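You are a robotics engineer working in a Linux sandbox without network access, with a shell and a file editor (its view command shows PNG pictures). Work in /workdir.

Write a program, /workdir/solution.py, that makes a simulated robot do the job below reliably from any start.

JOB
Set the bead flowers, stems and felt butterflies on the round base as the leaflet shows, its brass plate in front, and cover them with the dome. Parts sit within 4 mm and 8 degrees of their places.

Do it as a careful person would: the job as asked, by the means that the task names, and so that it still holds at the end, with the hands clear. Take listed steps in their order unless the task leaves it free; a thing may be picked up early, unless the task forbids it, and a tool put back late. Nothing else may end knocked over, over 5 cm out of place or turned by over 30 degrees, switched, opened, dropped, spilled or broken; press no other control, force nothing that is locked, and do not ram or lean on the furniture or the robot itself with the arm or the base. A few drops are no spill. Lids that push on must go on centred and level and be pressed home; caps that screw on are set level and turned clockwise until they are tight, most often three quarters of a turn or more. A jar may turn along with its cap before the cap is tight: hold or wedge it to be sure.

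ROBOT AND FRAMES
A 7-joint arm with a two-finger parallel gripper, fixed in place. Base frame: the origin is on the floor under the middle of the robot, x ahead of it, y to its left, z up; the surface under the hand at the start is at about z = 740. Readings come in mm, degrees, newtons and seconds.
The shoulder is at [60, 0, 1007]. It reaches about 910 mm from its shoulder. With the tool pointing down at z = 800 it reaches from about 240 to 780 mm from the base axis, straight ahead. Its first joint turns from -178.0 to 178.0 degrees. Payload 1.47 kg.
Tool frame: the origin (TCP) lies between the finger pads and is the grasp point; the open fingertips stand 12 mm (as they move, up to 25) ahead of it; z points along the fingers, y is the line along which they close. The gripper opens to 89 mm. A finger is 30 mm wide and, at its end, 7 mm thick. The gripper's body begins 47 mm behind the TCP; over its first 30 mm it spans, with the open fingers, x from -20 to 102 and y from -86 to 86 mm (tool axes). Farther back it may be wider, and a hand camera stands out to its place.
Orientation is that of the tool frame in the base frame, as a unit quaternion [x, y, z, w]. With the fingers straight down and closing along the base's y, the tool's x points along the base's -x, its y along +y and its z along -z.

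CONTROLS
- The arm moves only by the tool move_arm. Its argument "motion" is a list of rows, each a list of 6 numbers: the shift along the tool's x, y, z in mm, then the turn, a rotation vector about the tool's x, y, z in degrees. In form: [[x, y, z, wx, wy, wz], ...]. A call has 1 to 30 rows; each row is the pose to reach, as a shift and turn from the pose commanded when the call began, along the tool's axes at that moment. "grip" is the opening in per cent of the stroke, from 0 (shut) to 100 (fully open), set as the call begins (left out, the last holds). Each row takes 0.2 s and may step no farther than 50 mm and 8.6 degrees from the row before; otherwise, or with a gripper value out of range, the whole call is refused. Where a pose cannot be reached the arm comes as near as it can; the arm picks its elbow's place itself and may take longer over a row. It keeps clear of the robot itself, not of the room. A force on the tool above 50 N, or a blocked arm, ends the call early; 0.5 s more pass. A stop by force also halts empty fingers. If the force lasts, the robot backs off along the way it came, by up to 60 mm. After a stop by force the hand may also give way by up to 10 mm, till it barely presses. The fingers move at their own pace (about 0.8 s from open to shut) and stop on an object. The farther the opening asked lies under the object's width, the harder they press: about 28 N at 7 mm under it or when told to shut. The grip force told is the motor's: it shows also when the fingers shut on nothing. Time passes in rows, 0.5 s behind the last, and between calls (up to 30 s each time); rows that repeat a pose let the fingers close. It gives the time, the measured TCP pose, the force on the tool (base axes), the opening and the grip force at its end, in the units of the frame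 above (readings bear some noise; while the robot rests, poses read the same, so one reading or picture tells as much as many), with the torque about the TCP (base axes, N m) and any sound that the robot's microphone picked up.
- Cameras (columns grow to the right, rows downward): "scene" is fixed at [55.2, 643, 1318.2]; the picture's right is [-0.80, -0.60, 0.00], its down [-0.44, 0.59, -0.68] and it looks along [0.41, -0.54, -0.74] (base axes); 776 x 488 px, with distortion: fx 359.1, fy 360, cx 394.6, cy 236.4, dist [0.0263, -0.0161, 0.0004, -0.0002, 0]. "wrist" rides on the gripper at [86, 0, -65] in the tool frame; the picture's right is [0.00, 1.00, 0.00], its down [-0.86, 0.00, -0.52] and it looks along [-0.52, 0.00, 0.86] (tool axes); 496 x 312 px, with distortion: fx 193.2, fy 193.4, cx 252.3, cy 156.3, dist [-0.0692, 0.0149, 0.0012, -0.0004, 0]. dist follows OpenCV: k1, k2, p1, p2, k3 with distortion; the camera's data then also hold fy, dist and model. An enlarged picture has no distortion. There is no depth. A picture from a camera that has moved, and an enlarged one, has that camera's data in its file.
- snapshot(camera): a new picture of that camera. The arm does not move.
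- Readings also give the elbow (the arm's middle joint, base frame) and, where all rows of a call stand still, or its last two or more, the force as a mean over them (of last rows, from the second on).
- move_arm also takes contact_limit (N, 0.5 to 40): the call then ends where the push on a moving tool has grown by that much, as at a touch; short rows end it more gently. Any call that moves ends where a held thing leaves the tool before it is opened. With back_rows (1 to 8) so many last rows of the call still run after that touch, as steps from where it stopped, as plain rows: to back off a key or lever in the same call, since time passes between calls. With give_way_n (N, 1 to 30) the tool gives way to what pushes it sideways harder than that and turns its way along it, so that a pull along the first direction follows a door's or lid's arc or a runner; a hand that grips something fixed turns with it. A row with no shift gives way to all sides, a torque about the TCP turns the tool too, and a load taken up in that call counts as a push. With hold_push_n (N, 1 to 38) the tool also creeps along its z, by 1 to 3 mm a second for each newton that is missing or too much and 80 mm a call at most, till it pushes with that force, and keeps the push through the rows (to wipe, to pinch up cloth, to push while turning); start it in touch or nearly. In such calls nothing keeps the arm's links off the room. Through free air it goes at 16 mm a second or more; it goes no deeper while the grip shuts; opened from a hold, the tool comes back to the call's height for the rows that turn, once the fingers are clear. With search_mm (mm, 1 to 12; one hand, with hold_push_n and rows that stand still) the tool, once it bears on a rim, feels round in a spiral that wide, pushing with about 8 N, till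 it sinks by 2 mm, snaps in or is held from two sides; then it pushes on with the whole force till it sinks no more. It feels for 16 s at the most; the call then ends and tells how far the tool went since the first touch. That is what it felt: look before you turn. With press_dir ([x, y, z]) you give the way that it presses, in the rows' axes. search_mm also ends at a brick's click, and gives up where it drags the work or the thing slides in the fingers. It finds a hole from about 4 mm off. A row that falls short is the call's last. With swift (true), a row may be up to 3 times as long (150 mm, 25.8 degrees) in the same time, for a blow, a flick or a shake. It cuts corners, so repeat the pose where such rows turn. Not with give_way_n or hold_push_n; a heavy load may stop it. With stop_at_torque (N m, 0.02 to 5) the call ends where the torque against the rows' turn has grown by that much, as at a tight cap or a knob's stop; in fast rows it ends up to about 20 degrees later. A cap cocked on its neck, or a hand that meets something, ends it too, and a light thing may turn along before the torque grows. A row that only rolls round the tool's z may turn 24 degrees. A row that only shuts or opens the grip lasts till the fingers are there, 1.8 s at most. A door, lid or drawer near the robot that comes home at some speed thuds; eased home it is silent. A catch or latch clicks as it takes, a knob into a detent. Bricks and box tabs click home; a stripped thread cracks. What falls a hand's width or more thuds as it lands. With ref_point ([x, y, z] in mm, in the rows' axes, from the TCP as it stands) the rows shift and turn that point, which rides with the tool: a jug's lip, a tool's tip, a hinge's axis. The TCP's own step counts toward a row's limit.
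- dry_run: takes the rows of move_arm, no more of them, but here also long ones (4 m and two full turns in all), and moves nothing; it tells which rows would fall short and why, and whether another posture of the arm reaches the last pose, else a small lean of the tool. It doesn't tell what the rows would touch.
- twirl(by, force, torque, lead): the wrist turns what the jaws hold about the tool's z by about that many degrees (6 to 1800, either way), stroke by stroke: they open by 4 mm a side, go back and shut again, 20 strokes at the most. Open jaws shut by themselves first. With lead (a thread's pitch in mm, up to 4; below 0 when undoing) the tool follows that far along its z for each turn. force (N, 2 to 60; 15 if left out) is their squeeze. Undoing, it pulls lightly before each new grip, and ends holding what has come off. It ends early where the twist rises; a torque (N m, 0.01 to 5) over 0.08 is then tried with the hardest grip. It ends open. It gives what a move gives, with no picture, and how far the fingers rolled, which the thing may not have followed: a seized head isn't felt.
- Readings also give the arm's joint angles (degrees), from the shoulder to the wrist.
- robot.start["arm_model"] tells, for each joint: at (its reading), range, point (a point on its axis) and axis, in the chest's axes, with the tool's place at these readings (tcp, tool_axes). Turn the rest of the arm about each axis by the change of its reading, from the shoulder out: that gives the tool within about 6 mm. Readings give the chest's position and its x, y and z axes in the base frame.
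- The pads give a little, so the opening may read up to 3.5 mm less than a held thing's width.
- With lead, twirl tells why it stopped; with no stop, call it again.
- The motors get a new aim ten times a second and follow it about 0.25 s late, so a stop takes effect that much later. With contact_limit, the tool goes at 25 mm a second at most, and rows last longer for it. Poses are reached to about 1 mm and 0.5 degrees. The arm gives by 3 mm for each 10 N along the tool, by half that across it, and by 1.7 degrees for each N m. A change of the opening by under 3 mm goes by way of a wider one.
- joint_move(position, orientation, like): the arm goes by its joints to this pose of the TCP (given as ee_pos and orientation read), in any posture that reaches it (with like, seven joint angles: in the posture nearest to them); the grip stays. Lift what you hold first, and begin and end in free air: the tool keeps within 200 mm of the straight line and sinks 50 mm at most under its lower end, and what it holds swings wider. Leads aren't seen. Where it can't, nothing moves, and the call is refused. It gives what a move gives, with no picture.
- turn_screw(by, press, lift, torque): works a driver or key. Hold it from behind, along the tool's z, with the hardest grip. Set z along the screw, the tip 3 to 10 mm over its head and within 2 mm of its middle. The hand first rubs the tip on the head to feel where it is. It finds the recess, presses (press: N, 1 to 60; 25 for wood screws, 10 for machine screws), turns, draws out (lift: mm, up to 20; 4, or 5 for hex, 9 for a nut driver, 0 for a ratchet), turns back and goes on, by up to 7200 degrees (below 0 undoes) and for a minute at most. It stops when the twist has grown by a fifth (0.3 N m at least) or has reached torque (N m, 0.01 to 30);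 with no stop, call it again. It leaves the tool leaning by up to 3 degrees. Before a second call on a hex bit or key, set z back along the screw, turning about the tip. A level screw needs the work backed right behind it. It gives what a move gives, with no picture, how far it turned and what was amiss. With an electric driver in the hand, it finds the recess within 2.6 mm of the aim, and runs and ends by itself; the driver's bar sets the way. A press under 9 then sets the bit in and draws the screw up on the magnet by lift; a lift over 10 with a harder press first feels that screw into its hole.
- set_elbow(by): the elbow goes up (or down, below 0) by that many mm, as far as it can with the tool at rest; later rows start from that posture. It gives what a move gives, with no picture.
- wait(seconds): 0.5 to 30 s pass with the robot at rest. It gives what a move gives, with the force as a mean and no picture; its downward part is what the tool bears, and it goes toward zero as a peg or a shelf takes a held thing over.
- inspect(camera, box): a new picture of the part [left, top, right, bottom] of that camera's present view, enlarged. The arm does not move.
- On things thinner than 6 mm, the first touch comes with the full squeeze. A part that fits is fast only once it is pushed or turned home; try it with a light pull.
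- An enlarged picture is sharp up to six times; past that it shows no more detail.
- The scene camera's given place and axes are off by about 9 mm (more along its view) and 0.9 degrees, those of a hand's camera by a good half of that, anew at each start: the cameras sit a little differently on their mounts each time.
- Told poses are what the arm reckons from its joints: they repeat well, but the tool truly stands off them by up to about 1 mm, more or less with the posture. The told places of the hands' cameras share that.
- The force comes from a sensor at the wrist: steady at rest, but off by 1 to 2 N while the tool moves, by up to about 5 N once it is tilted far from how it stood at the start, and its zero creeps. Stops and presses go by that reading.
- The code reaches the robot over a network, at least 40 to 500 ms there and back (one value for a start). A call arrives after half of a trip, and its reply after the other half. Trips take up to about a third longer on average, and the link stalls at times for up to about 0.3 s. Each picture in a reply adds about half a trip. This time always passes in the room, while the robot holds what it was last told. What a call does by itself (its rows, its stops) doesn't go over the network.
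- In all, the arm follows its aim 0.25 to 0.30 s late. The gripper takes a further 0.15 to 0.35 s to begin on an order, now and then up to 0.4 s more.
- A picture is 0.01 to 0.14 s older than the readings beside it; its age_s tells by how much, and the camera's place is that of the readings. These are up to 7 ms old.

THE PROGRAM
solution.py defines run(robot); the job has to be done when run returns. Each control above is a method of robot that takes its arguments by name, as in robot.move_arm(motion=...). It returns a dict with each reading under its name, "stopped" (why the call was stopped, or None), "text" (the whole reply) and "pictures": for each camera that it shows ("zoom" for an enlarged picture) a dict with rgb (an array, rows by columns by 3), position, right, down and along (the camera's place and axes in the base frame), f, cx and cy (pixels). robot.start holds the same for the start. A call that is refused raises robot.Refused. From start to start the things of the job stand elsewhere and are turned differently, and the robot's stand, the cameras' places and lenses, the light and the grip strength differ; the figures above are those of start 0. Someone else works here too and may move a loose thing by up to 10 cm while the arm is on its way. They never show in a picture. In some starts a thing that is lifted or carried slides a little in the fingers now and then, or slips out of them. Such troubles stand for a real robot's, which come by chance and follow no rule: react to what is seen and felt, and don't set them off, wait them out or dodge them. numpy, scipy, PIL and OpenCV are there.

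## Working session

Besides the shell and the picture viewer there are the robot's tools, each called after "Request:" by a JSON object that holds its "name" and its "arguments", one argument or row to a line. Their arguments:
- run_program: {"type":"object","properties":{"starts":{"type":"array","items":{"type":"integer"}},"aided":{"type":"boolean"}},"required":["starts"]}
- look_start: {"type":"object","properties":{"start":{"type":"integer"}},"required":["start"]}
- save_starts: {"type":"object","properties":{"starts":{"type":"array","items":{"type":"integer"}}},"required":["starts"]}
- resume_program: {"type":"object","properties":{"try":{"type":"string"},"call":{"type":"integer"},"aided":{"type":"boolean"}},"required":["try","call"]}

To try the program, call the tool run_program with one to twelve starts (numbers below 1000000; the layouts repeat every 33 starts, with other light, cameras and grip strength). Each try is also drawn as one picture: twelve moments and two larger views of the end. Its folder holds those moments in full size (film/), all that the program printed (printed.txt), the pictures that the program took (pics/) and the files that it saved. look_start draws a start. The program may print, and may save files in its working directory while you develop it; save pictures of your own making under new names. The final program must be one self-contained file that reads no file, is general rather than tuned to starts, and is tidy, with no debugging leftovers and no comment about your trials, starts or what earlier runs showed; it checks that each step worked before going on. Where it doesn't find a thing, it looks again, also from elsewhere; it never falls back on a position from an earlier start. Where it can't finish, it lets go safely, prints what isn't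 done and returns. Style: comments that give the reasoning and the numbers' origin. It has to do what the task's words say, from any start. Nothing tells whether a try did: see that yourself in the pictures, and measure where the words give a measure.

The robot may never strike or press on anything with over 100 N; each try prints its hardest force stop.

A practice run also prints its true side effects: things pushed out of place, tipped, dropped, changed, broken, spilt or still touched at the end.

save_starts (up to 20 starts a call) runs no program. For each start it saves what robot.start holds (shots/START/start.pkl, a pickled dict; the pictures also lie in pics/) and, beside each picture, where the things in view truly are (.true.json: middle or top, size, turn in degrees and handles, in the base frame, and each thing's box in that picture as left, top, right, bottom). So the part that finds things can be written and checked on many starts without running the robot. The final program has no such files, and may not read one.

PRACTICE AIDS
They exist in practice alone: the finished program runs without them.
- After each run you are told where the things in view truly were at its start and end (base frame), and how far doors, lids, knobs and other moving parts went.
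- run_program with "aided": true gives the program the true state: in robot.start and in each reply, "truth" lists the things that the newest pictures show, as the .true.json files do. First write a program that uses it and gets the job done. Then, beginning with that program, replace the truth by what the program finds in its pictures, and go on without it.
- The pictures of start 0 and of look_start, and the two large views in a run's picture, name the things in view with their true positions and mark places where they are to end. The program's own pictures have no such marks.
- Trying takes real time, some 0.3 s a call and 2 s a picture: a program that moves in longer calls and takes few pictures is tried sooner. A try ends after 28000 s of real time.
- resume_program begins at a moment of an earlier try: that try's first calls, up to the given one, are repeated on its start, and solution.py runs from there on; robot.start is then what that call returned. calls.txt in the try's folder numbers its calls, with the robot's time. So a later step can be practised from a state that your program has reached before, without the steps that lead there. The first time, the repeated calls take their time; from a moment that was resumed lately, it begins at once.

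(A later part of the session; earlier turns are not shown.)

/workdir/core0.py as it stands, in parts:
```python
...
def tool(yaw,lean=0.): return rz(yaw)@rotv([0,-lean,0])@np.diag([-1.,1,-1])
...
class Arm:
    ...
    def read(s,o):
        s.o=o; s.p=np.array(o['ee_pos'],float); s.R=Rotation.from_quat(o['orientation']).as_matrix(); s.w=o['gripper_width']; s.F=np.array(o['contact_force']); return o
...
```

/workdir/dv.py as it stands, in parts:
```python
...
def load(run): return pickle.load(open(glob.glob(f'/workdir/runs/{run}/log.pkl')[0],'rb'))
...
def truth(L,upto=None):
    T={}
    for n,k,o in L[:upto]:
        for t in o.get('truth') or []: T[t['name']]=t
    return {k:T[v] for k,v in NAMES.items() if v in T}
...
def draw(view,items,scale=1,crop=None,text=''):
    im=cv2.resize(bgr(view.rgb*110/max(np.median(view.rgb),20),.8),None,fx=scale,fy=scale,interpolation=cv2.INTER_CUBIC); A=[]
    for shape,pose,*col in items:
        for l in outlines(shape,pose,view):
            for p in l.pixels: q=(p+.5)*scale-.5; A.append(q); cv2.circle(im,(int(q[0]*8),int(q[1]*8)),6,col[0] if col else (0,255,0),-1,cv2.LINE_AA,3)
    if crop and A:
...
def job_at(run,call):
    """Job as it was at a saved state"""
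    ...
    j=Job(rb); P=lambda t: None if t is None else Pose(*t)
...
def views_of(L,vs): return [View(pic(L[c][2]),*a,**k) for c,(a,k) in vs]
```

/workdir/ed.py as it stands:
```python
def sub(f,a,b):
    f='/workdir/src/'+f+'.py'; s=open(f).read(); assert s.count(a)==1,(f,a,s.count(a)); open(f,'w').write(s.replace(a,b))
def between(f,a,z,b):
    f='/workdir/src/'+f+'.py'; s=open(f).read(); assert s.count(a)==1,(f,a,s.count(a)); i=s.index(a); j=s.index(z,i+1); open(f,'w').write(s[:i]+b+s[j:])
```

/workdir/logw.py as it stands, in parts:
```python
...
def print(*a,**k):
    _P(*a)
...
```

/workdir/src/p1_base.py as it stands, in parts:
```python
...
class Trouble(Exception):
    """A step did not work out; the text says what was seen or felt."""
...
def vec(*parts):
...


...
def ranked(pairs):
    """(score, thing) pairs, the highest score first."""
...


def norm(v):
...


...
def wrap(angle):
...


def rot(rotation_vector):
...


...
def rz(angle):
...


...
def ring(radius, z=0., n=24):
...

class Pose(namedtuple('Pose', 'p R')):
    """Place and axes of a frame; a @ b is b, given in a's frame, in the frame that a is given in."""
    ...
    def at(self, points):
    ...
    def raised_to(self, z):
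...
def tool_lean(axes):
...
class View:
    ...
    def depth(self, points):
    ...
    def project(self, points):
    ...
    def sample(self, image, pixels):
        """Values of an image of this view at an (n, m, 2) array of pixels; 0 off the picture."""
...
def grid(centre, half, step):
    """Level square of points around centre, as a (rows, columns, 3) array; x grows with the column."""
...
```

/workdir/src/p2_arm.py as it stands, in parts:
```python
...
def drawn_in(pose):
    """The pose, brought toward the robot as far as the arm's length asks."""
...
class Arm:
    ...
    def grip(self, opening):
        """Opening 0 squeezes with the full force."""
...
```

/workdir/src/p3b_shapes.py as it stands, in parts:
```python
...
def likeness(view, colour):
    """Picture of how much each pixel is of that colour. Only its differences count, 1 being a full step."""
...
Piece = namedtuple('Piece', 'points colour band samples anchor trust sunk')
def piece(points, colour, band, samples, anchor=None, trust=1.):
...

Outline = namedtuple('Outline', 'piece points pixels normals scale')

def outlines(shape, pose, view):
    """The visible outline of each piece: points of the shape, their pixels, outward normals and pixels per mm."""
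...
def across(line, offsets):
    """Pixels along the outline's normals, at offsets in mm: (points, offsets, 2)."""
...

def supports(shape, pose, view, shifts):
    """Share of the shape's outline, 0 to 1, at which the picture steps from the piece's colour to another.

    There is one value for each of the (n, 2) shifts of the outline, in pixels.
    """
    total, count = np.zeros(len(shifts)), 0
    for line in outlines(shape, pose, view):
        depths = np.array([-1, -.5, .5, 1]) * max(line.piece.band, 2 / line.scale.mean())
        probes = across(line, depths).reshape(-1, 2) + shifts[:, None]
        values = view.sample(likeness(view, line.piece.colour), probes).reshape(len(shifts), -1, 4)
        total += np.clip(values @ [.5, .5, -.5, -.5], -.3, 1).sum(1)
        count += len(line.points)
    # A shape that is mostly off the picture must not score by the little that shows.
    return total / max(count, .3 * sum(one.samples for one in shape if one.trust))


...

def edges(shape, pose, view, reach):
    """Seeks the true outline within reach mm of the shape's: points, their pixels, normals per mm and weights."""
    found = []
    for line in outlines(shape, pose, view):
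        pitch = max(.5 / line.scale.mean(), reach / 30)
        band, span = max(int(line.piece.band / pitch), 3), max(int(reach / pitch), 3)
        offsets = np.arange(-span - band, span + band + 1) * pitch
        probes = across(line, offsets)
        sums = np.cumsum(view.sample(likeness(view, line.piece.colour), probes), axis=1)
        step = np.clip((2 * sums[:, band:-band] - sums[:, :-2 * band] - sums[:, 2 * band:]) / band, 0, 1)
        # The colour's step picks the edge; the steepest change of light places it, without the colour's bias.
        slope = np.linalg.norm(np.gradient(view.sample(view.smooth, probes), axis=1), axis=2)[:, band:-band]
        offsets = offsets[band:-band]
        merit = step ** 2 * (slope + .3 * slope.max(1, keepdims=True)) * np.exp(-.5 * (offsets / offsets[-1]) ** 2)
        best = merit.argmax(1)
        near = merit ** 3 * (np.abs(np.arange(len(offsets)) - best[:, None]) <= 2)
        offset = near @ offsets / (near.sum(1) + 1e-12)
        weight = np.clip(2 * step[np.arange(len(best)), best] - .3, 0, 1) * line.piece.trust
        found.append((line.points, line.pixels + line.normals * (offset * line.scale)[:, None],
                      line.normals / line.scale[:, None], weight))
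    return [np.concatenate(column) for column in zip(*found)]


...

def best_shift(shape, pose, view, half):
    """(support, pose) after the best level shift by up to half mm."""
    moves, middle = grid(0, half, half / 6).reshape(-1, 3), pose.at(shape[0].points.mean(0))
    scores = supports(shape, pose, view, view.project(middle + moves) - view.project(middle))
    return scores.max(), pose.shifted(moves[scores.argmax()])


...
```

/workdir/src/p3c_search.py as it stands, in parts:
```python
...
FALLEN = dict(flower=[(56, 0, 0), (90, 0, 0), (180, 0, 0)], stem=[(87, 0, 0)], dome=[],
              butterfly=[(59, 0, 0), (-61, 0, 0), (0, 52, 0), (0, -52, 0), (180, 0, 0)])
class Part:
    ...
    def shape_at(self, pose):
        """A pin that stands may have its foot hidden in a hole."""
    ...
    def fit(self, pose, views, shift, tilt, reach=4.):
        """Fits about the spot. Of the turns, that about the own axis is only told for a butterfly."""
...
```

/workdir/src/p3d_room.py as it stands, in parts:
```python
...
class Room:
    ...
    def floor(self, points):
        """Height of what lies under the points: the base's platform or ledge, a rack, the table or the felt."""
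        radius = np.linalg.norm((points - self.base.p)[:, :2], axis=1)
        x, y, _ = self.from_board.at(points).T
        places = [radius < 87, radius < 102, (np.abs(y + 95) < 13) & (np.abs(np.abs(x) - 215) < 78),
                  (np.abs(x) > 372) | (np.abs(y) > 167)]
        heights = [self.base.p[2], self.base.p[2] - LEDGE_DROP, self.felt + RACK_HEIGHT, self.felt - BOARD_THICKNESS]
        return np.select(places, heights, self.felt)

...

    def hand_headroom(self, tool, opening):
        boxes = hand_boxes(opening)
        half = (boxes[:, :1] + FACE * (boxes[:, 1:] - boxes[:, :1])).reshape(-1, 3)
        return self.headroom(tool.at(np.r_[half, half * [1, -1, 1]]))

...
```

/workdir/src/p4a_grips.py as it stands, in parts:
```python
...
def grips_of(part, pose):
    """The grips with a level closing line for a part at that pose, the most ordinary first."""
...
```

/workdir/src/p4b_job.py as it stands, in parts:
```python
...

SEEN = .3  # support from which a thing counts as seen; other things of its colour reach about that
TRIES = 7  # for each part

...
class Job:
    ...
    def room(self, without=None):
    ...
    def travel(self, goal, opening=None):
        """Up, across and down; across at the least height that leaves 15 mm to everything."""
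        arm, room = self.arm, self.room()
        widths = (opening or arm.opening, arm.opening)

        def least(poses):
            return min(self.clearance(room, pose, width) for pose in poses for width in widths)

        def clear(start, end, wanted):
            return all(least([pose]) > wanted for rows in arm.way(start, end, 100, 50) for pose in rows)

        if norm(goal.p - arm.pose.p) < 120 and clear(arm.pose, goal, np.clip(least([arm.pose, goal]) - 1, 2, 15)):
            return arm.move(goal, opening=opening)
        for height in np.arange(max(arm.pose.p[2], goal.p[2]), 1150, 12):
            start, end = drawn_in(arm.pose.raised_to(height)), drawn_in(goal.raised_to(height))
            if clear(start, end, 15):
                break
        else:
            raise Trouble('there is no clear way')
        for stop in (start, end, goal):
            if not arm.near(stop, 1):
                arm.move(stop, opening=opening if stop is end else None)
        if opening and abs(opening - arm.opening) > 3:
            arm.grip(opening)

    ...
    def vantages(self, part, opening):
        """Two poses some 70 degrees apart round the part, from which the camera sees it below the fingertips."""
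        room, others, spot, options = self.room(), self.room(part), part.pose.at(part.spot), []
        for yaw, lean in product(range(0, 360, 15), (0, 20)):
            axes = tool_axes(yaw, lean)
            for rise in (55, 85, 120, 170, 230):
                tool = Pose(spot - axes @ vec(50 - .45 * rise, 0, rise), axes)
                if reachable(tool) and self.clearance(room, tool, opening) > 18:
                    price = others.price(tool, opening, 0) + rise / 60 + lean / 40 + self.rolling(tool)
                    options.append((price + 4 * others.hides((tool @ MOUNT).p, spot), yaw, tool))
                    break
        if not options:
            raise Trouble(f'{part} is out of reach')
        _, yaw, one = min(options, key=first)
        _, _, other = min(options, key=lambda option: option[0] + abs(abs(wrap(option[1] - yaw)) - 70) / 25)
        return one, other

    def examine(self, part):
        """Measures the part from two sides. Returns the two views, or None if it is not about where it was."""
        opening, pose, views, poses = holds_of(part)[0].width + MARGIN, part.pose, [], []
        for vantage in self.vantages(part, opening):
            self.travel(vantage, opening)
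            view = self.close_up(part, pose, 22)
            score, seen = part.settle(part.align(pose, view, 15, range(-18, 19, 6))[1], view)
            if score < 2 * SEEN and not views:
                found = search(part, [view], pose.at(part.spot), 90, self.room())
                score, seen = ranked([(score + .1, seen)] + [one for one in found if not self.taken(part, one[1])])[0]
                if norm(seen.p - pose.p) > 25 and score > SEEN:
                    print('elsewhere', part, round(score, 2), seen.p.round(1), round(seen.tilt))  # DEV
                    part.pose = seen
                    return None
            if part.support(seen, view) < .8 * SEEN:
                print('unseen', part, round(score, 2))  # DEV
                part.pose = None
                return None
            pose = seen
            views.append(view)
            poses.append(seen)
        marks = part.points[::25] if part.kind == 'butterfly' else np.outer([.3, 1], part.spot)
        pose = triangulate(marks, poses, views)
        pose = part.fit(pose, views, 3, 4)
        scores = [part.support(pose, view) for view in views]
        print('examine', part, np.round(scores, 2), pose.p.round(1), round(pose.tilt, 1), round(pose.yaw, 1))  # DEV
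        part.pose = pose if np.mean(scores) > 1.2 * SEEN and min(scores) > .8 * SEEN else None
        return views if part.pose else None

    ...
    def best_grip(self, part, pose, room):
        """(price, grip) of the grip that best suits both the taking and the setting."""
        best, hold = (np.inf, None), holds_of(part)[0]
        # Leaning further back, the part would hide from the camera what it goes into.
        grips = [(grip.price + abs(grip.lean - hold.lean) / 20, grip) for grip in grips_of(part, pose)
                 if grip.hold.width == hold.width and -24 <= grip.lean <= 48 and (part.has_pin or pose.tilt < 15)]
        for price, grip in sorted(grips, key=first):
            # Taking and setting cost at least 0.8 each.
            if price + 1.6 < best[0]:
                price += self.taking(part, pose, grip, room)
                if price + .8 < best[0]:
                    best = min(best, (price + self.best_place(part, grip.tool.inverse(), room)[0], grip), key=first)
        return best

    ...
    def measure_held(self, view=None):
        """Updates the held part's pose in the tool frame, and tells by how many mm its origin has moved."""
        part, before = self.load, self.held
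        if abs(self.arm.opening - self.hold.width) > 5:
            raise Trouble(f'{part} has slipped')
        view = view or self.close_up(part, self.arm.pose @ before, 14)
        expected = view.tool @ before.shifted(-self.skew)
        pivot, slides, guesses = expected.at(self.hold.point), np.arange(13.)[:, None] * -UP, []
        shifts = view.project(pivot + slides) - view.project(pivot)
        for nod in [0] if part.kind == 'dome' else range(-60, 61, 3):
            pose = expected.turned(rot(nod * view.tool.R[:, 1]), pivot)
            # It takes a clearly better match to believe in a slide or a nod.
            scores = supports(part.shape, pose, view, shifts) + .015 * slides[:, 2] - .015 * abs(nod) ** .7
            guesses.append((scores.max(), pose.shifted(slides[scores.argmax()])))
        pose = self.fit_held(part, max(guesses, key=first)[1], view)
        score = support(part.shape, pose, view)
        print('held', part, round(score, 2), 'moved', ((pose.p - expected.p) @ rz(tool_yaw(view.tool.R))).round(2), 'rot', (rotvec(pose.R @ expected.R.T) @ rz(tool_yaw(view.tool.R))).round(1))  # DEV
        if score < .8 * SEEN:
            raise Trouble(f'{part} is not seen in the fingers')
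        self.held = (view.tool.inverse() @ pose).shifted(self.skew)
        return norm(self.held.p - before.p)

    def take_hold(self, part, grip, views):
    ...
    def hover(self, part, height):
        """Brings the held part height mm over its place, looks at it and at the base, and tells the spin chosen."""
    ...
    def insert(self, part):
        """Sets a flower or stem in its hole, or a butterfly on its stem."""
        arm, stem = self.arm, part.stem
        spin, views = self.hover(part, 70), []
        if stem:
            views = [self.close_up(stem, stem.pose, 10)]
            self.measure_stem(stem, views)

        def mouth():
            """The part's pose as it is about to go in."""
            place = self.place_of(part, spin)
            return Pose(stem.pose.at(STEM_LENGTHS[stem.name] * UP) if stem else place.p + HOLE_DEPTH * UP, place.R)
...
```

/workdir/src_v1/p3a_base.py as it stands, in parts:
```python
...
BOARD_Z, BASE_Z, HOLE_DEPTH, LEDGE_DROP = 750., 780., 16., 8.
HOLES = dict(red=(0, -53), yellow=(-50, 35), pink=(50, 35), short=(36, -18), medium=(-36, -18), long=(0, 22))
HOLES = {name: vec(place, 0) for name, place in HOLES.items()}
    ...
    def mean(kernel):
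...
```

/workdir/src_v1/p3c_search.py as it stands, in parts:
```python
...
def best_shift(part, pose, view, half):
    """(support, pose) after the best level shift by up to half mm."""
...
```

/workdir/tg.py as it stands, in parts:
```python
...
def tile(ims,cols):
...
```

View /workdir/m.png

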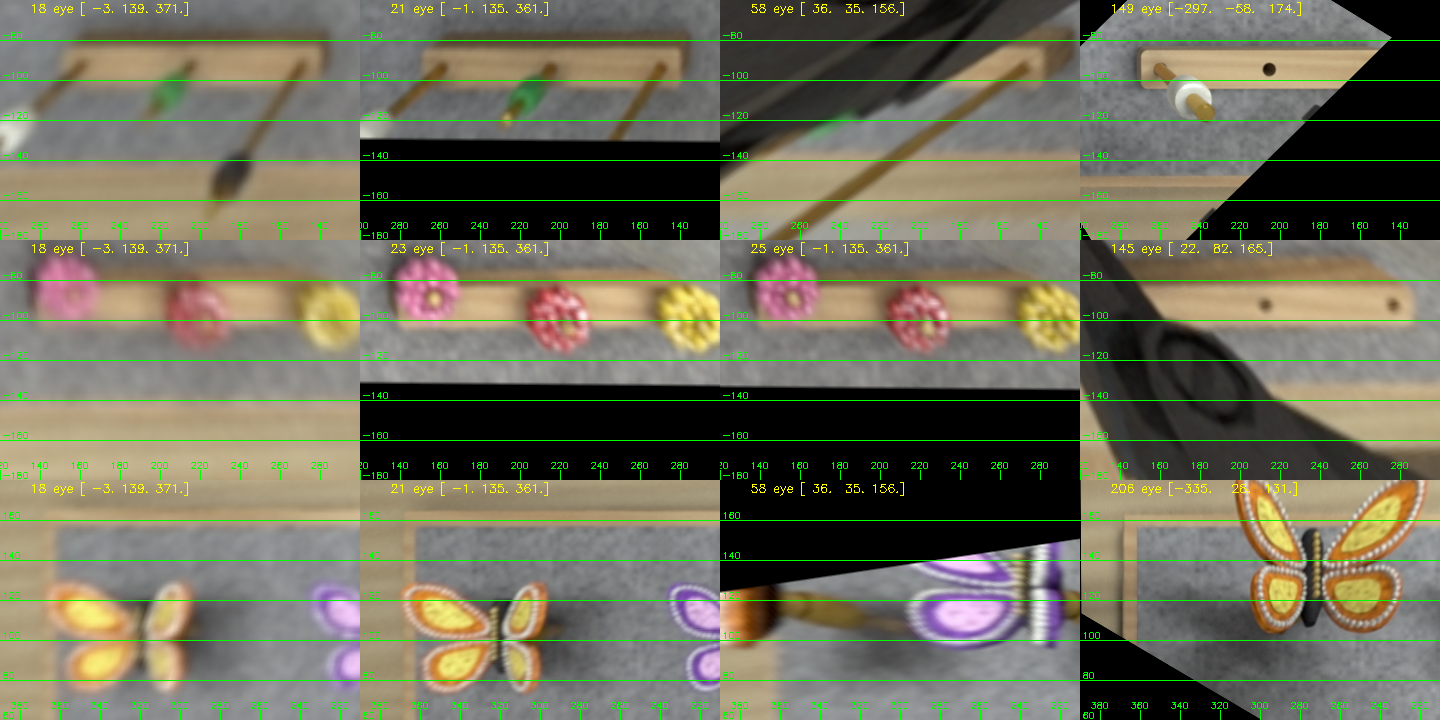

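```bash
cd /workdir && cp -r src src_v2 && python - <<'E'
from ed import *
# --- evidence
between('p3b_shapes','def supports(shape','def edges(','''def steps(shape, pose, view, shifts):
    """How far, up to 1, the picture steps from the piece's colour to another at each place of the visible outline.

    There is one row for each of the (n, 2) shifts of the outline, in pixels.
    """
    found = [np.zeros((len(shifts), 0))]
    for line in outlines(shape, pose, view):
        depths = np.array([-1, -.5, .5, 1]) * max(line.piece.band, 2 / line.scale.mean())
        probes = across(line, depths).reshape(-1, 2) + shifts[:, None]
        values = view.sample(likeness(view, line.piece.colour), probes).reshape(len(shifts), -1, 4)
        found.append(np.clip(values @ [.5, .5, -.5, -.5], -.3, 1))
    return np.hstack(found)


def supports(shape, pose, view, shifts):
    """Share of the outline that the picture bears out. What is mostly hidden must not score by the little that shows."""
    found = steps(shape, pose, view, shifts)
    return found.sum(1) / max(found.shape[1], .3 * sum(one.samples for one in shape if one.trust))


def support(shape, pose, view):
    return float(supports(shape, pose, view, np.zeros((1, 2)))[0])


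def evidence(shape, pose, view, shifts):
    """Weighs poses that show more or less of the shape: each place that is borne out counts for, any other against."""
    return (steps(shape, pose, view, shifts) - SEEN).sum(1) / sum(one.samples for one in shape if one.trust)


''')
sub('p3b_shapes',"Outline = namedtuple(","SEEN = .3  # support from which a thing counts as seen; other things of its colour reach about that\nOutline = namedtuple(")
sub('p4b_job',"SEEN = .3  # support from which a thing counts as seen; other things of its colour reach about that\n","")
sub('p3b_shapes','''def best_shift(shape, pose, view, half):
    """(support, pose) after the best level shift by up to half mm."""
    moves, middle = grid(0, half, half / 6).reshape(-1, 3), pose.at(shape[0].points.mean(0))
    scores = supports(shape''','''def best_shift(shape, pose, view, half, measure=supports):
    """(score, pose) after the best level shift by up to half mm."""
    moves, middle = grid(0, half, max(half / 6, 1)).reshape(-1, 3), pose.at(shape[0].points.mean(0))
    scores = measure(shape''')
# --- restance
s=open('src/p3c_search.py').read()
s+='''

def rethink(part, pose, views, room):
    """Of all the ways in which the part may lie with its spot about where the pose has it, the best borne out.

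    One view often fits two stances, such as a flower's from above and below. Several views also tell the
    height, and so rule out the stances that would reach into the floor.
    """
    def merit(pose, half):
        seen = np.mean([best_shift(part.shape_at(pose), pose, view, half, evidence)[0] for view in views])
        return seen - max(room.sunk(part, pose) - 2 - half, 0) / 40

    spot, guesses = pose.at(part.spot), []
    for turn in [(0, 0, 0)] + FALLEN[part.kind]:
        yaws = range(0, 360 if turn[0] % 180 or part.kind == 'butterfly' else 1, 6 if part.kind == 'stem' else 12)
        poses = [Pose(spot - axes @ part.spot, axes) for axes in (rz(yaw) @ rot(turn) for yaw in yaws)]
        guesses += ranked((merit(guess, 3), guess) for guess in poses)[:2]
    fits = [pose] + [part.fit(guess, views, 3, 8, 5) for _, guess in ranked(guesses)[:4]]
    return max(fits, key=lambda pose: merit(pose, 0))
'''
open('src/p3c_search.py','w').write(s)
sub('p3d_room',"""        places = [radius < 87, radius < 102, (np.abs(y + 95) < 13) & (np.abs(np.abs(x) - 215) < 78),
                  (np.abs(x) > 372) | (np.abs(y) > 167)]""","""        rack = (np.abs(y + 95) < 12.5) & ((np.abs(x + 205) < 67.5) | (np.abs(x - 215) < 77.5))
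        places = [radius < 87, radius < 102, rack, (np.abs(x) > 372) | (np.abs(y) > 167)]""")
sub('p3d_room',"    def hand_headroom(self","""    def sunk(self, part, pose):
        \"\"\"How far the part would reach into the floor. Racks and edges are left out, since a pin may be in or by them.\"\"\"
        points = pose.at(part.body)
        lowest = points[points[:, 2].argmin()]
        in_hole = part.has_pin and any(norm((lowest - self.base.at(hole))[:2]) < 8 for hole in HOLES.values())
        return self.floor(lowest + ring(16)).min() - HOLE_DEPTH * (in_hole and pose.tilt < 25) - lowest[2]

    def open_round(self, spot):
        \"\"\"How far from the spot, up to 100 mm, nothing stands and the floor does not rise.\"\"\"
        level = self.floor(spot[None])[0]
        rising = [radius for radius in range(10, 100, 10) if (self.floor(spot + ring(radius, n=48)) > level).any()]
        return min(np.linalg.norm((self.points - spot)[:, :2], axis=1).min(), *rising, 100)

    def hand_headroom(self""")
sub('p4b_job',"""        pose = part.fit(pose, views, 3, 4)
        scores = [part.support(pose, view) for view in views]
""","""        pose = part.fit(pose, views, 3, 4)
        if part.kind == 'flower' or part.kind != 'dome' and min(part.support(pose, view) for view in views) < 2 * SEEN:
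            pose = rethink(part, pose, views, self.room())
        scores = [part.support(pose, view) for view in views]
""")
E
cat > t22.py <<'E'
"""rethink on all logged examine fits"""
from dv import *
for r in sorted(sum((glob.glob(f'runs/{a}*') for a in sys.argv[1:]),[])):
    try: L=pickle.load(open(r+'/log.pkl','rb')); F=pickle.load(open(r+'/fits.pkl','rb'))
    except Exception as e: continue
    n=0;t0=time.time()
    S=pickle.load(open(r+'/states.pkl','rb')); j=job_at(r[5:],min(S))[0]
    for who,shape,p0,p1,vs in F:
        if who!='fit_examine': continue
        col=[p[1] for p in shape]; part=[p for p in j.parts if [q.colour for q in p.shape]==col][0]
        if part.kind=='dome': continue
        s=S[max(k for k in S if k<=vs[0][0])]; j.base=Pose(*s['base'])
        views=views_of(L,vs); pose=Pose(*p1); s0=[part.support(pose,v) for v in views]
        if part.kind!='flower' and min(s0)>.6: continue
        q=rethink(part,pose,views,j.room()); n+=1
        t=truth(L,vs[-1][0]+1)[part.name]; e=lambda p: norm(p.at((part.points.min(0)+part.points.max(0))/2)-vec(t['centre']))
        if abs(q.tilt-t['tilt'])>6 or abs(q.tilt-pose.tilt)>3 or e(q)>3:
            print(r[5:],vs[-1][0],part.name,'true',t['tilt'],'was',round(pose.tilt),np.round(s0,2),round(e(pose),1),'now',round(q.tilt),np.round([part.support(q,v) for v in views],2),round(e(q),1),'sunk',round(j.room().sunk(part,q),1))
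    print(r[5:],n,round((time.time()-t0)/max(n,1),2),flush=True)
E
time (python t22.py 017 > o1.txt & python t22.py 018 015 > o2.txt; wait); cat o1.txt; cut -c1-140 o2.txt | head -70
```

```text
017_start0 31 red true 0 was 0 [0.87 0.89] 1.6 now 179 [0.65 0.65] 14.9 sunk -13.2
017_start0 47 red true 0 was 0 [0.88 0.9 ] 1.4 now 179 [0.65 0.67] 14.6 sunk -12.9
017_start0 70 red true 0 was 0 [0.92 0.91] 1.5 now 178 [0.7  0.68] 14.4 sunk 2.4
017_start0 107 pink true 0 was 0 [0.89 0.91] 2.2 now 179 [0.66 0.63] 15.9 sunk -14.2
017_start0 133 pink true 0 was 0 [0.88 0.91] 1.6 now 180 [0.63 0.65] 15.1 sunk 1.6
017_start0 7 0.4
017_start10 31 red true 0 was 0 [0.87 0.9 ] 2.3 now 179 [0.63 0.69] 15.2 sunk -13.9
017_start10 54 red true 0 was 0 [0.89 0.9 ] 2.3 now 179 [0.68 0.66] 14.7 sunk 1.6
017_start10 96 pink true 0 was 0 [0.9  0.82] 2.2 now 179 [0.64 0.63] 15.3 sunk -14.0
017_start10 117 pink true 0 was 0 [0.87 0.92] 2.1 now 179 [0.65 0.68] 15.0 sunk 1.3
017_start10 6 0.42
017_start11 31 red true 0 was 0 [0.89 0.9 ] 1.7 now 179 [0.65 0.65] 15.0 sunk -13.0
017_start11 89 pink true 0 was 0 [0.94 0.92] 1.5 now 180 [0.66 0.67] 15.1 sunk -13.2
017_start11 6 0.4
017_start12 31 red true 0 was 0 [0.9  0.91] 1.4 now 179 [0.66 0.68] 14.8 sunk -13.0
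017_start12 87 pink true 0 was 0 [0.92 0.95] 1.7 now 179 [0.67 0.68] 15.4 sunk -13.6
017_start12 108 pink true 0 was 0 [0.88 0.93] 1.7 now 179 [0.63 0.67] 14.7 sunk 2.1
017_start12 6 0.4
017_start13 31 red true 0 was 0 [0.89 0.9 ] 1.7 now 179 [0.69 0.7 ] 14.8 sunk -13.6
017_start13 57 red true 0 was 0 [0.92 0.9 ] 1.6 now 179 [0.7  0.68] 14.5 sunk 1.8
017_start13 95 pink true 0 was 0 [0.9  0.93] 1.5 now 179 [0.68 0.69] 14.9 sunk -13.7
017_start13 116 pink true 0 was 0 [0.87 0.88] 2.0 now 179 [0.66 0.66] 14.8 sunk 1.5
017_start13 6 0.4
017_start14 31 red true 0 was 0 [0.89 0.92] 1.9 now 179 [0.66 0.7 ] 15.1 sunk -13.4
017_start14 54 red true 0 was 0 [0.92 0.91] 2.0 now 179 [0.68 0.68] 14.8 sunk 2.0
017_start14 101 pink true 0 was 0 [0.92 0.94] 1.5 now 178 [0.67 0.68] 14.9 sunk -13.2
017_start14 122 pink true 0 was 0 [0.91 0.89] 2.1 now 179 [0.67 0.66] 15.3 sunk 1.5
017_start14 6 0.43
017_start15 31 red true 0 was 0 [0.89 0.92] 1.3 now 179 [0.66 0.7 ] 14.3 sunk -12.8
017_start15 54 red true 0 was 0 [0.94 0.94] 0.9 now 179 [0.71 0.68] 13.3 sunk 3.3
017_start15 62 yellow true 0 was 0 [0.95 0.96] 0.6 now 47 [0.96 0.81] 4.8 sunk -2.9
017_start15 91 pink true 0 was 0 [0.91 0.82] 2.1 now 178 [0.67 0.6 ] 14.7 sunk -13.1
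017_start15 112 pink true 0 was 0 [0.9  0.92] 1.5 now 178 [0.67 0.68] 14.2 sunk 2.3
017_start15 6 0.43
017_start2 31 red true 0 was 0 [0.89 0.91] 2.6 now 178 [0.63 0.7 ] 15.7 sunk -13.1
017_start2 53 red true 0 was 0 [0.92 0.9 ] 2.4 now 179 [0.69 0.63] 15.6 sunk 1.9
017_start2 88 pink true 0 was 0 [0.93 0.9 ] 3.1 now 179 [0.68 0.66] 16.3 sunk -13.8
017_start2 118 pink true 0 was 0 [0.88 0.86] 2.5 now 179 [0.64 0.64] 15.5 sunk 2.1
017_start2 6 0.39
017_start4 31 red true 0 was 0 [0.89 0.9 ] 1.6 now 179 [0.67 0.64] 15.1 sunk -13.0
017_start4 54 red true 0 was 0 [0.88 0.91] 1.7 now 179 [0.67 0.65] 15.1 sunk 2.0
017_start4 90 pink true 0 was 0 [0.89 0.82] 2.4 now 180 [0.65 0.64] 16.0 sunk -13.9
017_start4 126 pink true 0 was 0 [0.88 0.88] 2.2 now 178 [0.65 0.64] 15.5 sunk 1.6
017_start4 6 0.46
017_start6 31 red true 0 was 0 [0.92 0.91] 1.7 now 179 [0.69 0.68] 15.1 sunk -13.0
017_start6 55 red true 0 was 0 [0.88 0.89] 2.0 now 180 [0.67 0.65] 14.9 sunk 2.2
017_start6 92 pink true 0 was 0 [0.89 0.81] 1.8 now 179 [0.64 0.64] 15.2 sunk -13.1
017_start6 113 pink true 0 was 0 [0.94 0.92] 1.2 now 179 [0.69 0.65] 15.1 sunk 2.0
017_start6 6 0.37
017_start7 31 red true 0 was 0 [0.9  0.93] 1.3 now 179 [0.66 0.65] 14.7 sunk -13.2
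017_start7 54 red true 0 was 0 [0.95 0.92] 1.4 now 172 [0.66 0.69] 15.3 sunk 1.3
017_start7 91 pink true 0 was 0 [0.95 0.92] 1.9 now 179 [0.68 0.66] 14.9 sunk -13.4
017_start7 6 0.44
017_start9 30 red true 0 was 0 [0.89 0.89] 1.8 now 179 [0.68 0.68] 14.6 sunk -13.2
017_start9 69 red true 0 was 0 [0.92 0.9 ] 2.0 now 179 [0.69 0.65] 14.9 sunk 1.4
017_start9 106 pink true 0 was 0 [0.9  0.93] 2.1 now 179 [0.66 0.66] 15.5 sunk -14.2
017_start9 128 pink true 0 was 0 [0.86 0.89] 1.7 now 179 [0.66 0.66] 14.5 sunk 1.8
017_start9 6 0.36
015_start14 31 red true 0 was 0 [0.89 0.92] 2.0 now 179 [0.66 0.7 ] 15.2 sunk -13.4
015_start14 54 red true 0 was 0 [0.92 0.92] 1.8 now 179 [0.67 0.69] 14.7 sunk 2.2
015_start14 90 pink true 0 was 0 [0.92 0.86] 1.9 now 179 [0.68 0.64] 15.5 sunk -13.6
015_start14 111 pink true 0 was 0 [0.91 0.9 ] 2.2 now 178 [0.66 0.67] 15.1 sunk 1.8
015_start14 6 0.46
015_start18 31 red true 0 was 0 [0.88 0.91] 1.3 now 179 [0.64 0.69] 14.4 sunk -13.3
015_start18 54 red true 0 was 0 [0.93 0.94] 1.1 now 179 [0.68 0.69] 13.8 sunk 2.4
015_start18 90 pink true 0 was 0 [0.93 0.87] 1.5 now 180 [0.68 0.64] 14.3 sunk -13.2
015_start18 111 pink true 0 was 0 [0.9  0.91] 1.1 now 179 [0.64 0.66] 13.9 sunk 2.2
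015_start18 7 0.34
015_start4 31 red true 0 was 0 [0.88 0.89] 2.3 now 180 [0.67 0.66] 15.7 sunk -13.7
015_start4 54 red true 0 was 0 [0.89 0.91] 1.8 now 180 [0.68 0.65] 14.9 sunk 2.1
015_start4 90 pink true 0 was 0 [0.89 0.8 ] 2.6 now 180 [0.66 0.64] 16.0 sunk -14.0
015_start4 111 pink true 0 was 0 [0.88 0.89] 2.0 now 179 [0.65 0.65] 15.4 sunk 1.6
015_start4 13 0.36
015_start8 31 red true 0 was 0 [0.88 0.92] 2.4 now 180 [0.64 0.69] 15.4 sunk -13.8
015_start8 88 pink true 0 was 0 [0.92 0.95] 2.8 now 179 [0.66 0.68] 15.6 sunk -13.8
015_start8 109 pink true 0 was 0 [0.93 0.93] 2.1 now 179 [0.68 0.68] 15.4 sunk 1.4
015_start8 6 0.41
018_start16 31 red true 0 was 0 [0.89 0.93] 1.2 now 179 [0.65 0.67] 13.8 sunk -13.2
018_start16 54 red true 0 was 0 [0.9  0.91] 0.4 now 179 [0.67 0.65] 13.5 sunk 2.1
018_start16 91 pink true 0 was 0 [0.93 0.83] 1.0 now 180 [0.65 0.63] 13.8 sunk -13.2
018_start16 112 pink true 0 was 0 [0.91 0.91] 0.7 now 179 [0.67 0.64] 14.1 sunk 1.5
018_start16 291 orange true 56 was 53 [0.22 0.19] 24.7 now 63 [0.22 0.28] 28.1 sunk -7.4
018_start16 7 0.7
018_start17 31 red true 0 was 0 [0.88 0.91] 1.4 now 179 [0.66 0.68] 14.7 sunk -13.1
018_start17 54 red true 0 was 0 [0.91 0.9 ] 1.7 now 179 [0.69 0.68] 14.4 sunk 2.2
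018_start17 81 yellow true 180 was 46 [0.91 0.77] 10.8 now 179 [0.66 0.61] 1.8 sunk -0.2
018_start17 108 yellow true 180 was 0 [0.94 0.95] 12.8 now 0 [0.94 0.95] 12.9 sunk -1.7
018_start17 114 pink true 0 was 0 [0.84 0.91] 1.7 now 179 [0.65 0.65] 14.4 sunk -12.8
018_start17 140 pink true 0 was 0 [0.89 0.92] 1.8 now 179 [0.67 0.69] 14.5 sunk 2.1
018_start17 8 0.59
018_start19 31 red true 0 was 0 [0.89 0.91] 0.8 now 179 [0.66 0.68] 13.2 sunk -13.0
018_start19 54 red true 0 was 0 [0.89 0.91] 1.4 now 179 [0.67 0.66] 13.2 sunk 2.0
018_start19 88 yellow true 90 was 172 [0.31 0.23] 547.0 now 170 [0.34 0.22] 546.4 sunk -19.5
018_start19 123 yellow true 90 was 62 [0.33 0.27] 358.2 now 55 [0.34 0.26] 358.2 sunk -4.9
018_start19 135 yellow true 90 was 0 [0.82 0.41] 11.9 now 86 [0.97 0.94] 1.9 sunk -1.1
018_start19 161 yellow true 56 was 0 [0.92 0.58] 6.5 now 55 [0.97 0.98] 0.9 sunk -7.0
018_start19 168 yellow true 56 was 0 [0.57 0.92] 6.5 now 55 [0.97 0.98] 0.9 sunk -7.3
018_start19 192 yellow true 55 was 0 [0.95 0.78] 6.3 now 54 [0.99 0.99] 0.8 sunk -7.5
018_start19 199 yellow true 55 was 0 [0.77 0.95] 6.6 now 55 [0.98 0.98] 1.2 sunk -7.2
018_start19 222 yellow true 55 was 0 [0.84 0.92] 6.4 now 55 [0.96 1.  ] 1.4 sunk 0.6
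018_start19 229 yellow true 55 was 0 [0.92 0.84] 6.4 now 55 [0.99 0.96] 1.5 sunk 0.9
018_start19 11 0.41
018_start20 31 red true 0 was 0 [0.88 0.89] 3.9 now 179 [0.66 0.67] 17.1 sunk -14.2
018_start20 52 red true 0 was 0 [0.91 0.92] 3.7 now 179 [0.69 0.68] 16.5 sunk -13.7
018_start20 73 red true 0 was 0 [0.89 0.86] 3.3 now 178 [0.61 0.66] 16.6 sunk 1.2
018_start20 81 yellow true 0 was 0 [0.94 0.97] 3.3 now 0 [0.94 0.97] 3.3 sunk -0.3
018_start20 110 pink true 0 was 0 [0.9  0.84] 2.9 now 179 [0.64 0.62] 16.5 sunk -13.7
018_start20 131 pink true 0 was 0 [0.9  0.88] 2.8 now 179 [0.68 0.64] 16.0 sunk 1.8
018_start20 7 0.4
018_start21 31 red true 0 was 0 [0.89 0.9 ] 1.7 now 180 [0.66 0.66] 14.9 sunk -13.1
018_start21 55 red true 0 was 0 [0.88 0.88] 2.3 now 178 [0.67 0.66] 14.9 sunk 1.9
018_start21 93 pink true 0 was 0 [0.93 0.93] 2.3 now 179 [0.68 0.67] 15.5 sunk -13.7
018_start21 115 pink true 0 was 0 [0.85 0.87] 2.4 now 178 [0.64 0.65] 15.7 sunk 1.2
018_start21 6 0.41
018_start22 31 red true 0 was 0 [0.87 0.9 ] 1.3 now 179 [0.66 0.66] 14.4 sunk -13.2
018_start22 54 red true 0 was 0 [0.92 0.89] 1.2 now 179 [0.7  0.65] 14.4 sunk 1.8
018_start22 91 pink true 0 was 0 [0.88 0.82] 2.0 now 179 [0.64 0.64] 15.7 sunk -14.4
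018_start22 113 pink true 0 was 0 [0.9  0.88] 1.1 now 179 [0.66 0.66] 14.0 sunk 2.2
018_start22 6 0.44
018_start33 31 red true 0 was 0 [0.9  0.92] 1.6 now 179 [0.67 0.69] 14.6 sunk -12.6
018_start33 163 red true 0 was 0 [0.89 0.88] 2.0 now 179 [0.67 0.62] 15.1 sunk 1.8
018_start33 200 pink true 0 was 0 [0.92 0.91] 2.0 now 179 [0.67 0.66] 15.3 sunk -13.4
018_start33 221 pink true 0 was 0 [0.9  0.88] 1.8 now 180 [0.65 0.65] 15.2 sunk 1.7
018_start33 8 0.36
018_start34 32 red true 0 was 0 [0.93 0.91] 1.0 now 179 [0.66 0.7 ] 14.3 sunk -12.9
018_start34 94 pink true 0 was 0 [0.93 0.9 ] 1.4 now 179 [0.69 0.66] 14.5 sunk -13.1
018_start34 115 pink true 0 was 0 [0.91 0.92] 1.3 now 178 [0.66 0.68] 14.5 sunk 2.0
018_start34 6 0.4
real	0m42.418s
user	1m9.836s
sys	0m2.300s
```

```bash
cd /workdir && cp src_v2/p3b_shapes.py src/ && python - <<'E'
from ed import *
sub('p3b_shapes',"Outline = namedtuple(","SEEN = .3  # support from which a thing counts as seen; other things of its colour reach about that\nOutline = namedtuple(")
sub('p3c_search',"""        seen = np.mean([best_shift(part.shape_at(pose), pose, view, half, evidence)[0] for view in views])
        return seen - max(room.sunk(part, pose) - 2 - half, 0) / 40
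""","""        seen = np.mean([best_shift(part.shape_at(pose), pose, view, half)[0] for view in views])
        return seen - max(room.sunk(part, pose) - 2 - half, 0) / 10
""")
sub('p3b_shapes',"grid(0, half, half / 6).reshape","grid(0, half, max(half / 6, 1)).reshape")
E
sed -i 's/or e(q)>3:/or e(q)>4:/' t22.py; time (python t22.py 017 > o1.txt & python t22.py 018 015 > o2.txt; wait); cat o1.txt o2.txt| grep true| cut -c1-140  | head -70
```

```text
017_start11 61 yellow true 0 was 0 [0.96 0.94] 2.0 now 5 [0.95 0.96] 1.8 sunk 0.4
017_start13 95 pink true 0 was 0 [0.9  0.93] 1.5 now 42 [0.91 0.92] 4.3 sunk -3.3
018_start16 291 orange true 56 was 53 [0.22 0.19] 24.7 now 62 [0.23 0.27] 28.9 sunk -6.7
018_start17 81 yellow true 180 was 46 [0.91 0.77] 10.8 now 179 [0.66 0.61] 1.8 sunk -0.2
018_start17 108 yellow true 180 was 0 [0.94 0.95] 12.8 now 0 [0.94 0.95] 12.9 sunk -1.7
018_start19 88 yellow true 90 was 172 [0.31 0.23] 547.0 now 170 [0.34 0.22] 546.4 sunk -19.5
018_start19 123 yellow true 90 was 62 [0.33 0.27] 358.2 now 55 [0.34 0.26] 358.2 sunk -4.9
018_start19 135 yellow true 90 was 0 [0.82 0.41] 11.9 now 86 [0.97 0.94] 1.9 sunk -1.1
018_start19 161 yellow true 56 was 0 [0.92 0.58] 6.5 now 55 [0.97 0.98] 0.9 sunk -7.0
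018_start19 168 yellow true 56 was 0 [0.57 0.92] 6.5 now 55 [0.97 0.98] 0.9 sunk -7.3
018_start19 192 yellow true 55 was 0 [0.95 0.78] 6.3 now 54 [0.99 0.99] 0.8 sunk -7.5
018_start19 199 yellow true 55 was 0 [0.77 0.95] 6.6 now 55 [0.98 0.98] 1.2 sunk -7.2
018_start19 222 yellow true 55 was 0 [0.84 0.92] 6.4 now 55 [0.96 1.  ] 1.4 sunk 0.6
018_start19 229 yellow true 55 was 0 [0.92 0.84] 6.4 now 55 [0.99 0.96] 1.5 sunk 0.9
018_start20 31 red true 0 was 0 [0.88 0.89] 3.9 now 47 [0.89 0.89] 6.0 sunk -5.7
real	0m38.525s
user	1m4.506s
sys	0m1.492s
```

```bash
cd /workdir && python - <<'E'
from ed import *
sub('p3c_search',"""    fits = [pose] + [part.fit(guess, views, 3, 8, 5) for _, guess in ranked(guesses)[:4]]
    return max(fits, key=lambda pose: merit(pose, 0))
""","""    fits = [part.fit(part.fit(guess, views, 3, 8, 5), views, 2, 3) for _, guess in ranked(guesses)[:4]]
    return ranked([(merit(pose, 0) + .04, pose)] + [(merit(other, 0), other) for other in fits])[0][1]
""")
sub('p4b_job','''        """Two poses some 70 degrees apart round the part, from which the camera sees it below the fingertips."""
''','''        """Two poses round the part, from which the camera sees it below the fingertips.

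        They are some 70 degrees apart; more for a flower, whose round head tells its tilt only from opposite sides.
        """
        apart = 130 if part.kind == 'flower' else 70
''')
sub('p4b_job',"abs(abs(wrap(option[1] - yaw)) - 70) / 25)","abs(abs(wrap(option[1] - yaw)) - apart) / 25)")
# --- low carrying
sub('p4b_job','''        """Up, across and down; across at the least height that leaves 15 mm to everything."""''',
'''        """Up, across and down; across at the least height that leaves 15 mm to everything.

        A load rises only on the way, so that it would not fall far.
        """''')
sub('p4b_job',"""        for height in np.arange(max(arm.pose.p[2], goal.p[2]), 1150, 12):
            start, end = drawn_in(arm.pose.raised_to(height)), drawn_in(goal.raised_to(height))
""","""        for height in np.arange(arm.pose.p[2] if self.load else max(arm.pose.p[2], goal.p[2]), 1150, 6 if self.load else 12):
            start, end = drawn_in(arm.pose.raised_to(height)), drawn_in(goal.raised_to(max(height, goal.p[2])))
""")
s=open('src/p4b_job.py').read(); s=s.replace('self.hover(part, 70)','self.hover(part, 45)'); open('src/p4b_job.py','w').write(s)
# --- own lean
sub('p4b_job',"""        # Leaning further back, the part would hide from the camera what it goes into.
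        grips = [(grip.price + abs(grip.lean - hold.lean) / 20, grip) for grip in grips_of(part, pose)
                 if grip.hold.width == hold.width and -24 <= grip.lean <= 48 and (part.has_pin or pose.tilt < 15)]""",
"""        # Leaning further back, the part would hide from the camera what it goes into, and a flower its pin too.
        least = -7 if part.kind == 'flower' else -24
        grips = [(grip.price + abs(grip.lean - hold.lean) / 20, grip) for grip in grips_of(part, pose)
                 if grip.hold.width == hold.width and least <= grip.lean <= 48 and (part.has_pin or pose.tilt < 15)]""")
# --- pin check
sub('p4b_job',"""        if score < .8 * SEEN:
            raise Trouble(f'{part} is not seen in the fingers')
""","""        if score < .8 * SEEN:
            raise Trouble(f'{part} is not seen in the fingers')
        if part.kind == 'flower' and support([part.shape[0]._replace(trust=0), part.shape[1]], pose, view) < SEEN:
            raise Trouble(f'the pin of {part} does not point down')
""")
E
cat > t23.py <<'E'
"""pin support in held fits; own leans used"""
from dv import *
for r in sorted(sum((glob.glob(f'runs/{a}*') for a in sys.argv[1:]),[])):
    try: L=pickle.load(open(r+'/log.pkl','rb')); F=pickle.load(open(r+'/fits.pkl','rb'))
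    except Exception as e: continue
    out=[]
    for who,shape,p0,p1,vs in F:
        if who!='fit_held' or shape[0][1] not in('red','yellow','pink'): continue
        sh=[Piece(*p) for p in shape]; v=views_of(L,vs)[0]; pose=Pose(*p1)
        if pose.p[2]<775: continue
        out.append(f"{shape[0][1][0]}{support([sh[0]._replace(trust=0),sh[1]],pose,v):.2f}/{tool_lean(rz(0)@v.tool.R):.0f}")
    print(r[5:],*out[:14])
E
python t23.py 017 018; grep -h "^grip .*flower" runs/01[578]*/trace.txt | awk '{print $3,$9,$11}' | sort | uniq -c
```

```text
017_start0 r0.88/0 r0.95/0 y0.99/-0 y0.97/-1 p0.92/-0 p0.85/1 p0.85/1
017_start10 r0.92/-0 r0.92/0 y1.00/0 y0.98/-1 p0.80/0 p0.70/0
017_start11 r0.95/0 r1.00/0 y1.00/6 y0.99/5 p1.00/0 p1.00/-0
017_start12 r1.00/0 r1.00/-0 y0.64/-6 y0.64/-6 p1.00/0 p0.84/-0
017_start13 r0.52/-0 r0.54/1 r0.47/1 y1.00/0 y1.00/-1 p0.92/0 p0.86/-1
017_start14 r0.95/0 r0.93/-0 y0.97/-0 y0.98/-0 y0.98/-0 p0.95/0 p0.95/-0
017_start15 r0.84/-0 r0.82/1 y1.00/0 y0.99/-0 p0.94/0 p0.82/0
017_start2 r1.00/0 r0.86/0 y0.98/0 y0.91/1 p0.88/-0 p0.86/2 p0.77/1
017_start4 r0.79/0 r0.76/0 y0.98/-0 y0.93/1 p0.49/-0 p0.32/1 p0.33/1 p0.35/2 p0.34/1
017_start6 r0.99/0 r0.98/-0 y1.00/-0 y0.99/-1 p0.67/0 p0.58/1
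017_start7 r0.94/0 r0.96/-0 y1.00/-0 y0.99/-1 p0.98/0 p1.00/0
017_start9 r0.83/0 r0.84/0 r0.84/0 r0.85/1 r0.83/1 y1.00/0 y0.95/-1 p0.99/0 p0.87/-1
018_start16 r0.87/0 r0.94/0 y1.00/0 y0.95/-0 p0.93/0 p0.91/0
018_start17 r0.88/0 r0.91/0 y0.00/-10 y0.00/35 y0.02/36 p0.68/-0 p0.44/-0 p0.37/0
018_start19 r0.95/0 r0.95/-0 y0.00/12 y0.00/-15 y0.00/-16 y0.00/0 y0.00/-19 y0.00/-20 y0.00/-0 y0.00/-19 y0.00/-20 y0.00/-0 y0.00/-17 y0.00/-18
018_start20 r-0.16/-6 r0.06/-4 y0.96/0 y0.94/-1 p0.47/-0 p0.34/1
018_start21 r0.86/0 r0.86/1 y1.00/0 y0.99/-1 p1.00/0 p0.99/0
018_start22 r0.90/-0 r0.91/0 y1.00/0 y0.93/-1 p0.86/-0 p0.74/1
018_start33 r0.00/-23 r0.00/-23 r0.00/-22 r0.00/-23 r0.00/-23 r0.00/-24 r0.00/-24 r0.00/-24 r0.00/-24 r0.00/-24 r0.00/-25 r0.00/-24 r0.88/12 r0.96/13
018_start34 r1.00/-0 r0.99/0 y1.00/0 y0.99/-0 p1.00/0 p0.99/-0
     23 pink 0 0
      1 red -42 12
      1 red -6 -6
     25 red 0 0
      1 red 30 -23
      1 yellow -6 -6
     24 yellow 0 0
      1 yellow 12 12
      1 yellow 36 -10
      1 yellow 6 6
```

```bash
cd /workdir && cat > t24.py <<'E'
from dv import *
out=[]
for r,col in (('017_start4','pink'),('018_start20','red'),('018_start20','pink'),('017_start13','red')):
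    L=load(r); F=pickle.load(open(f'runs/{r}/fits.pkl','rb')); n=0
    for who,shape,p0,p1,vs in F:
        if who!='fit_held' or shape[0][1]!=col: continue
        sh=[Piece(*p) for p in shape]; v=views_of(L,vs)[0]; pose=Pose(*p1)
        if pose.p[2]<775 or n>1: continue
        n+=1
        p=v.project(pose.at([0,0,12.])); sc=v.f[0]/v.depth(pose.p); h=int(20*sc)
        crop=lambda im: cv2.resize(cv2.getRectSubPix(im,(2*h,2*h),tuple(p)),(200,200),interpolation=cv2.INTER_CUBIC)
        hsv=cv2.cvtColor(v.smooth,cv2.COLOR_RGB2HSV)
        d=draw(v,[(sh,pose)])[::-1,::-1].copy()
        out.append(np.vstack([crop(d),crop(cv2.applyColorMap(np.clip(wrap(hsv[...,0])*255/50,0,255).astype(np.uint8),cv2.COLORMAP_JET)),crop(cv2.applyColorMap(np.clip((hsv[...,1]-.3)*255/.7,0,255).astype(np.uint8),cv2.COLORMAP_JET))]))
cv2.imwrite('m.png',tile(out,8))
E
python t24.py
```

```text
(no output)
```

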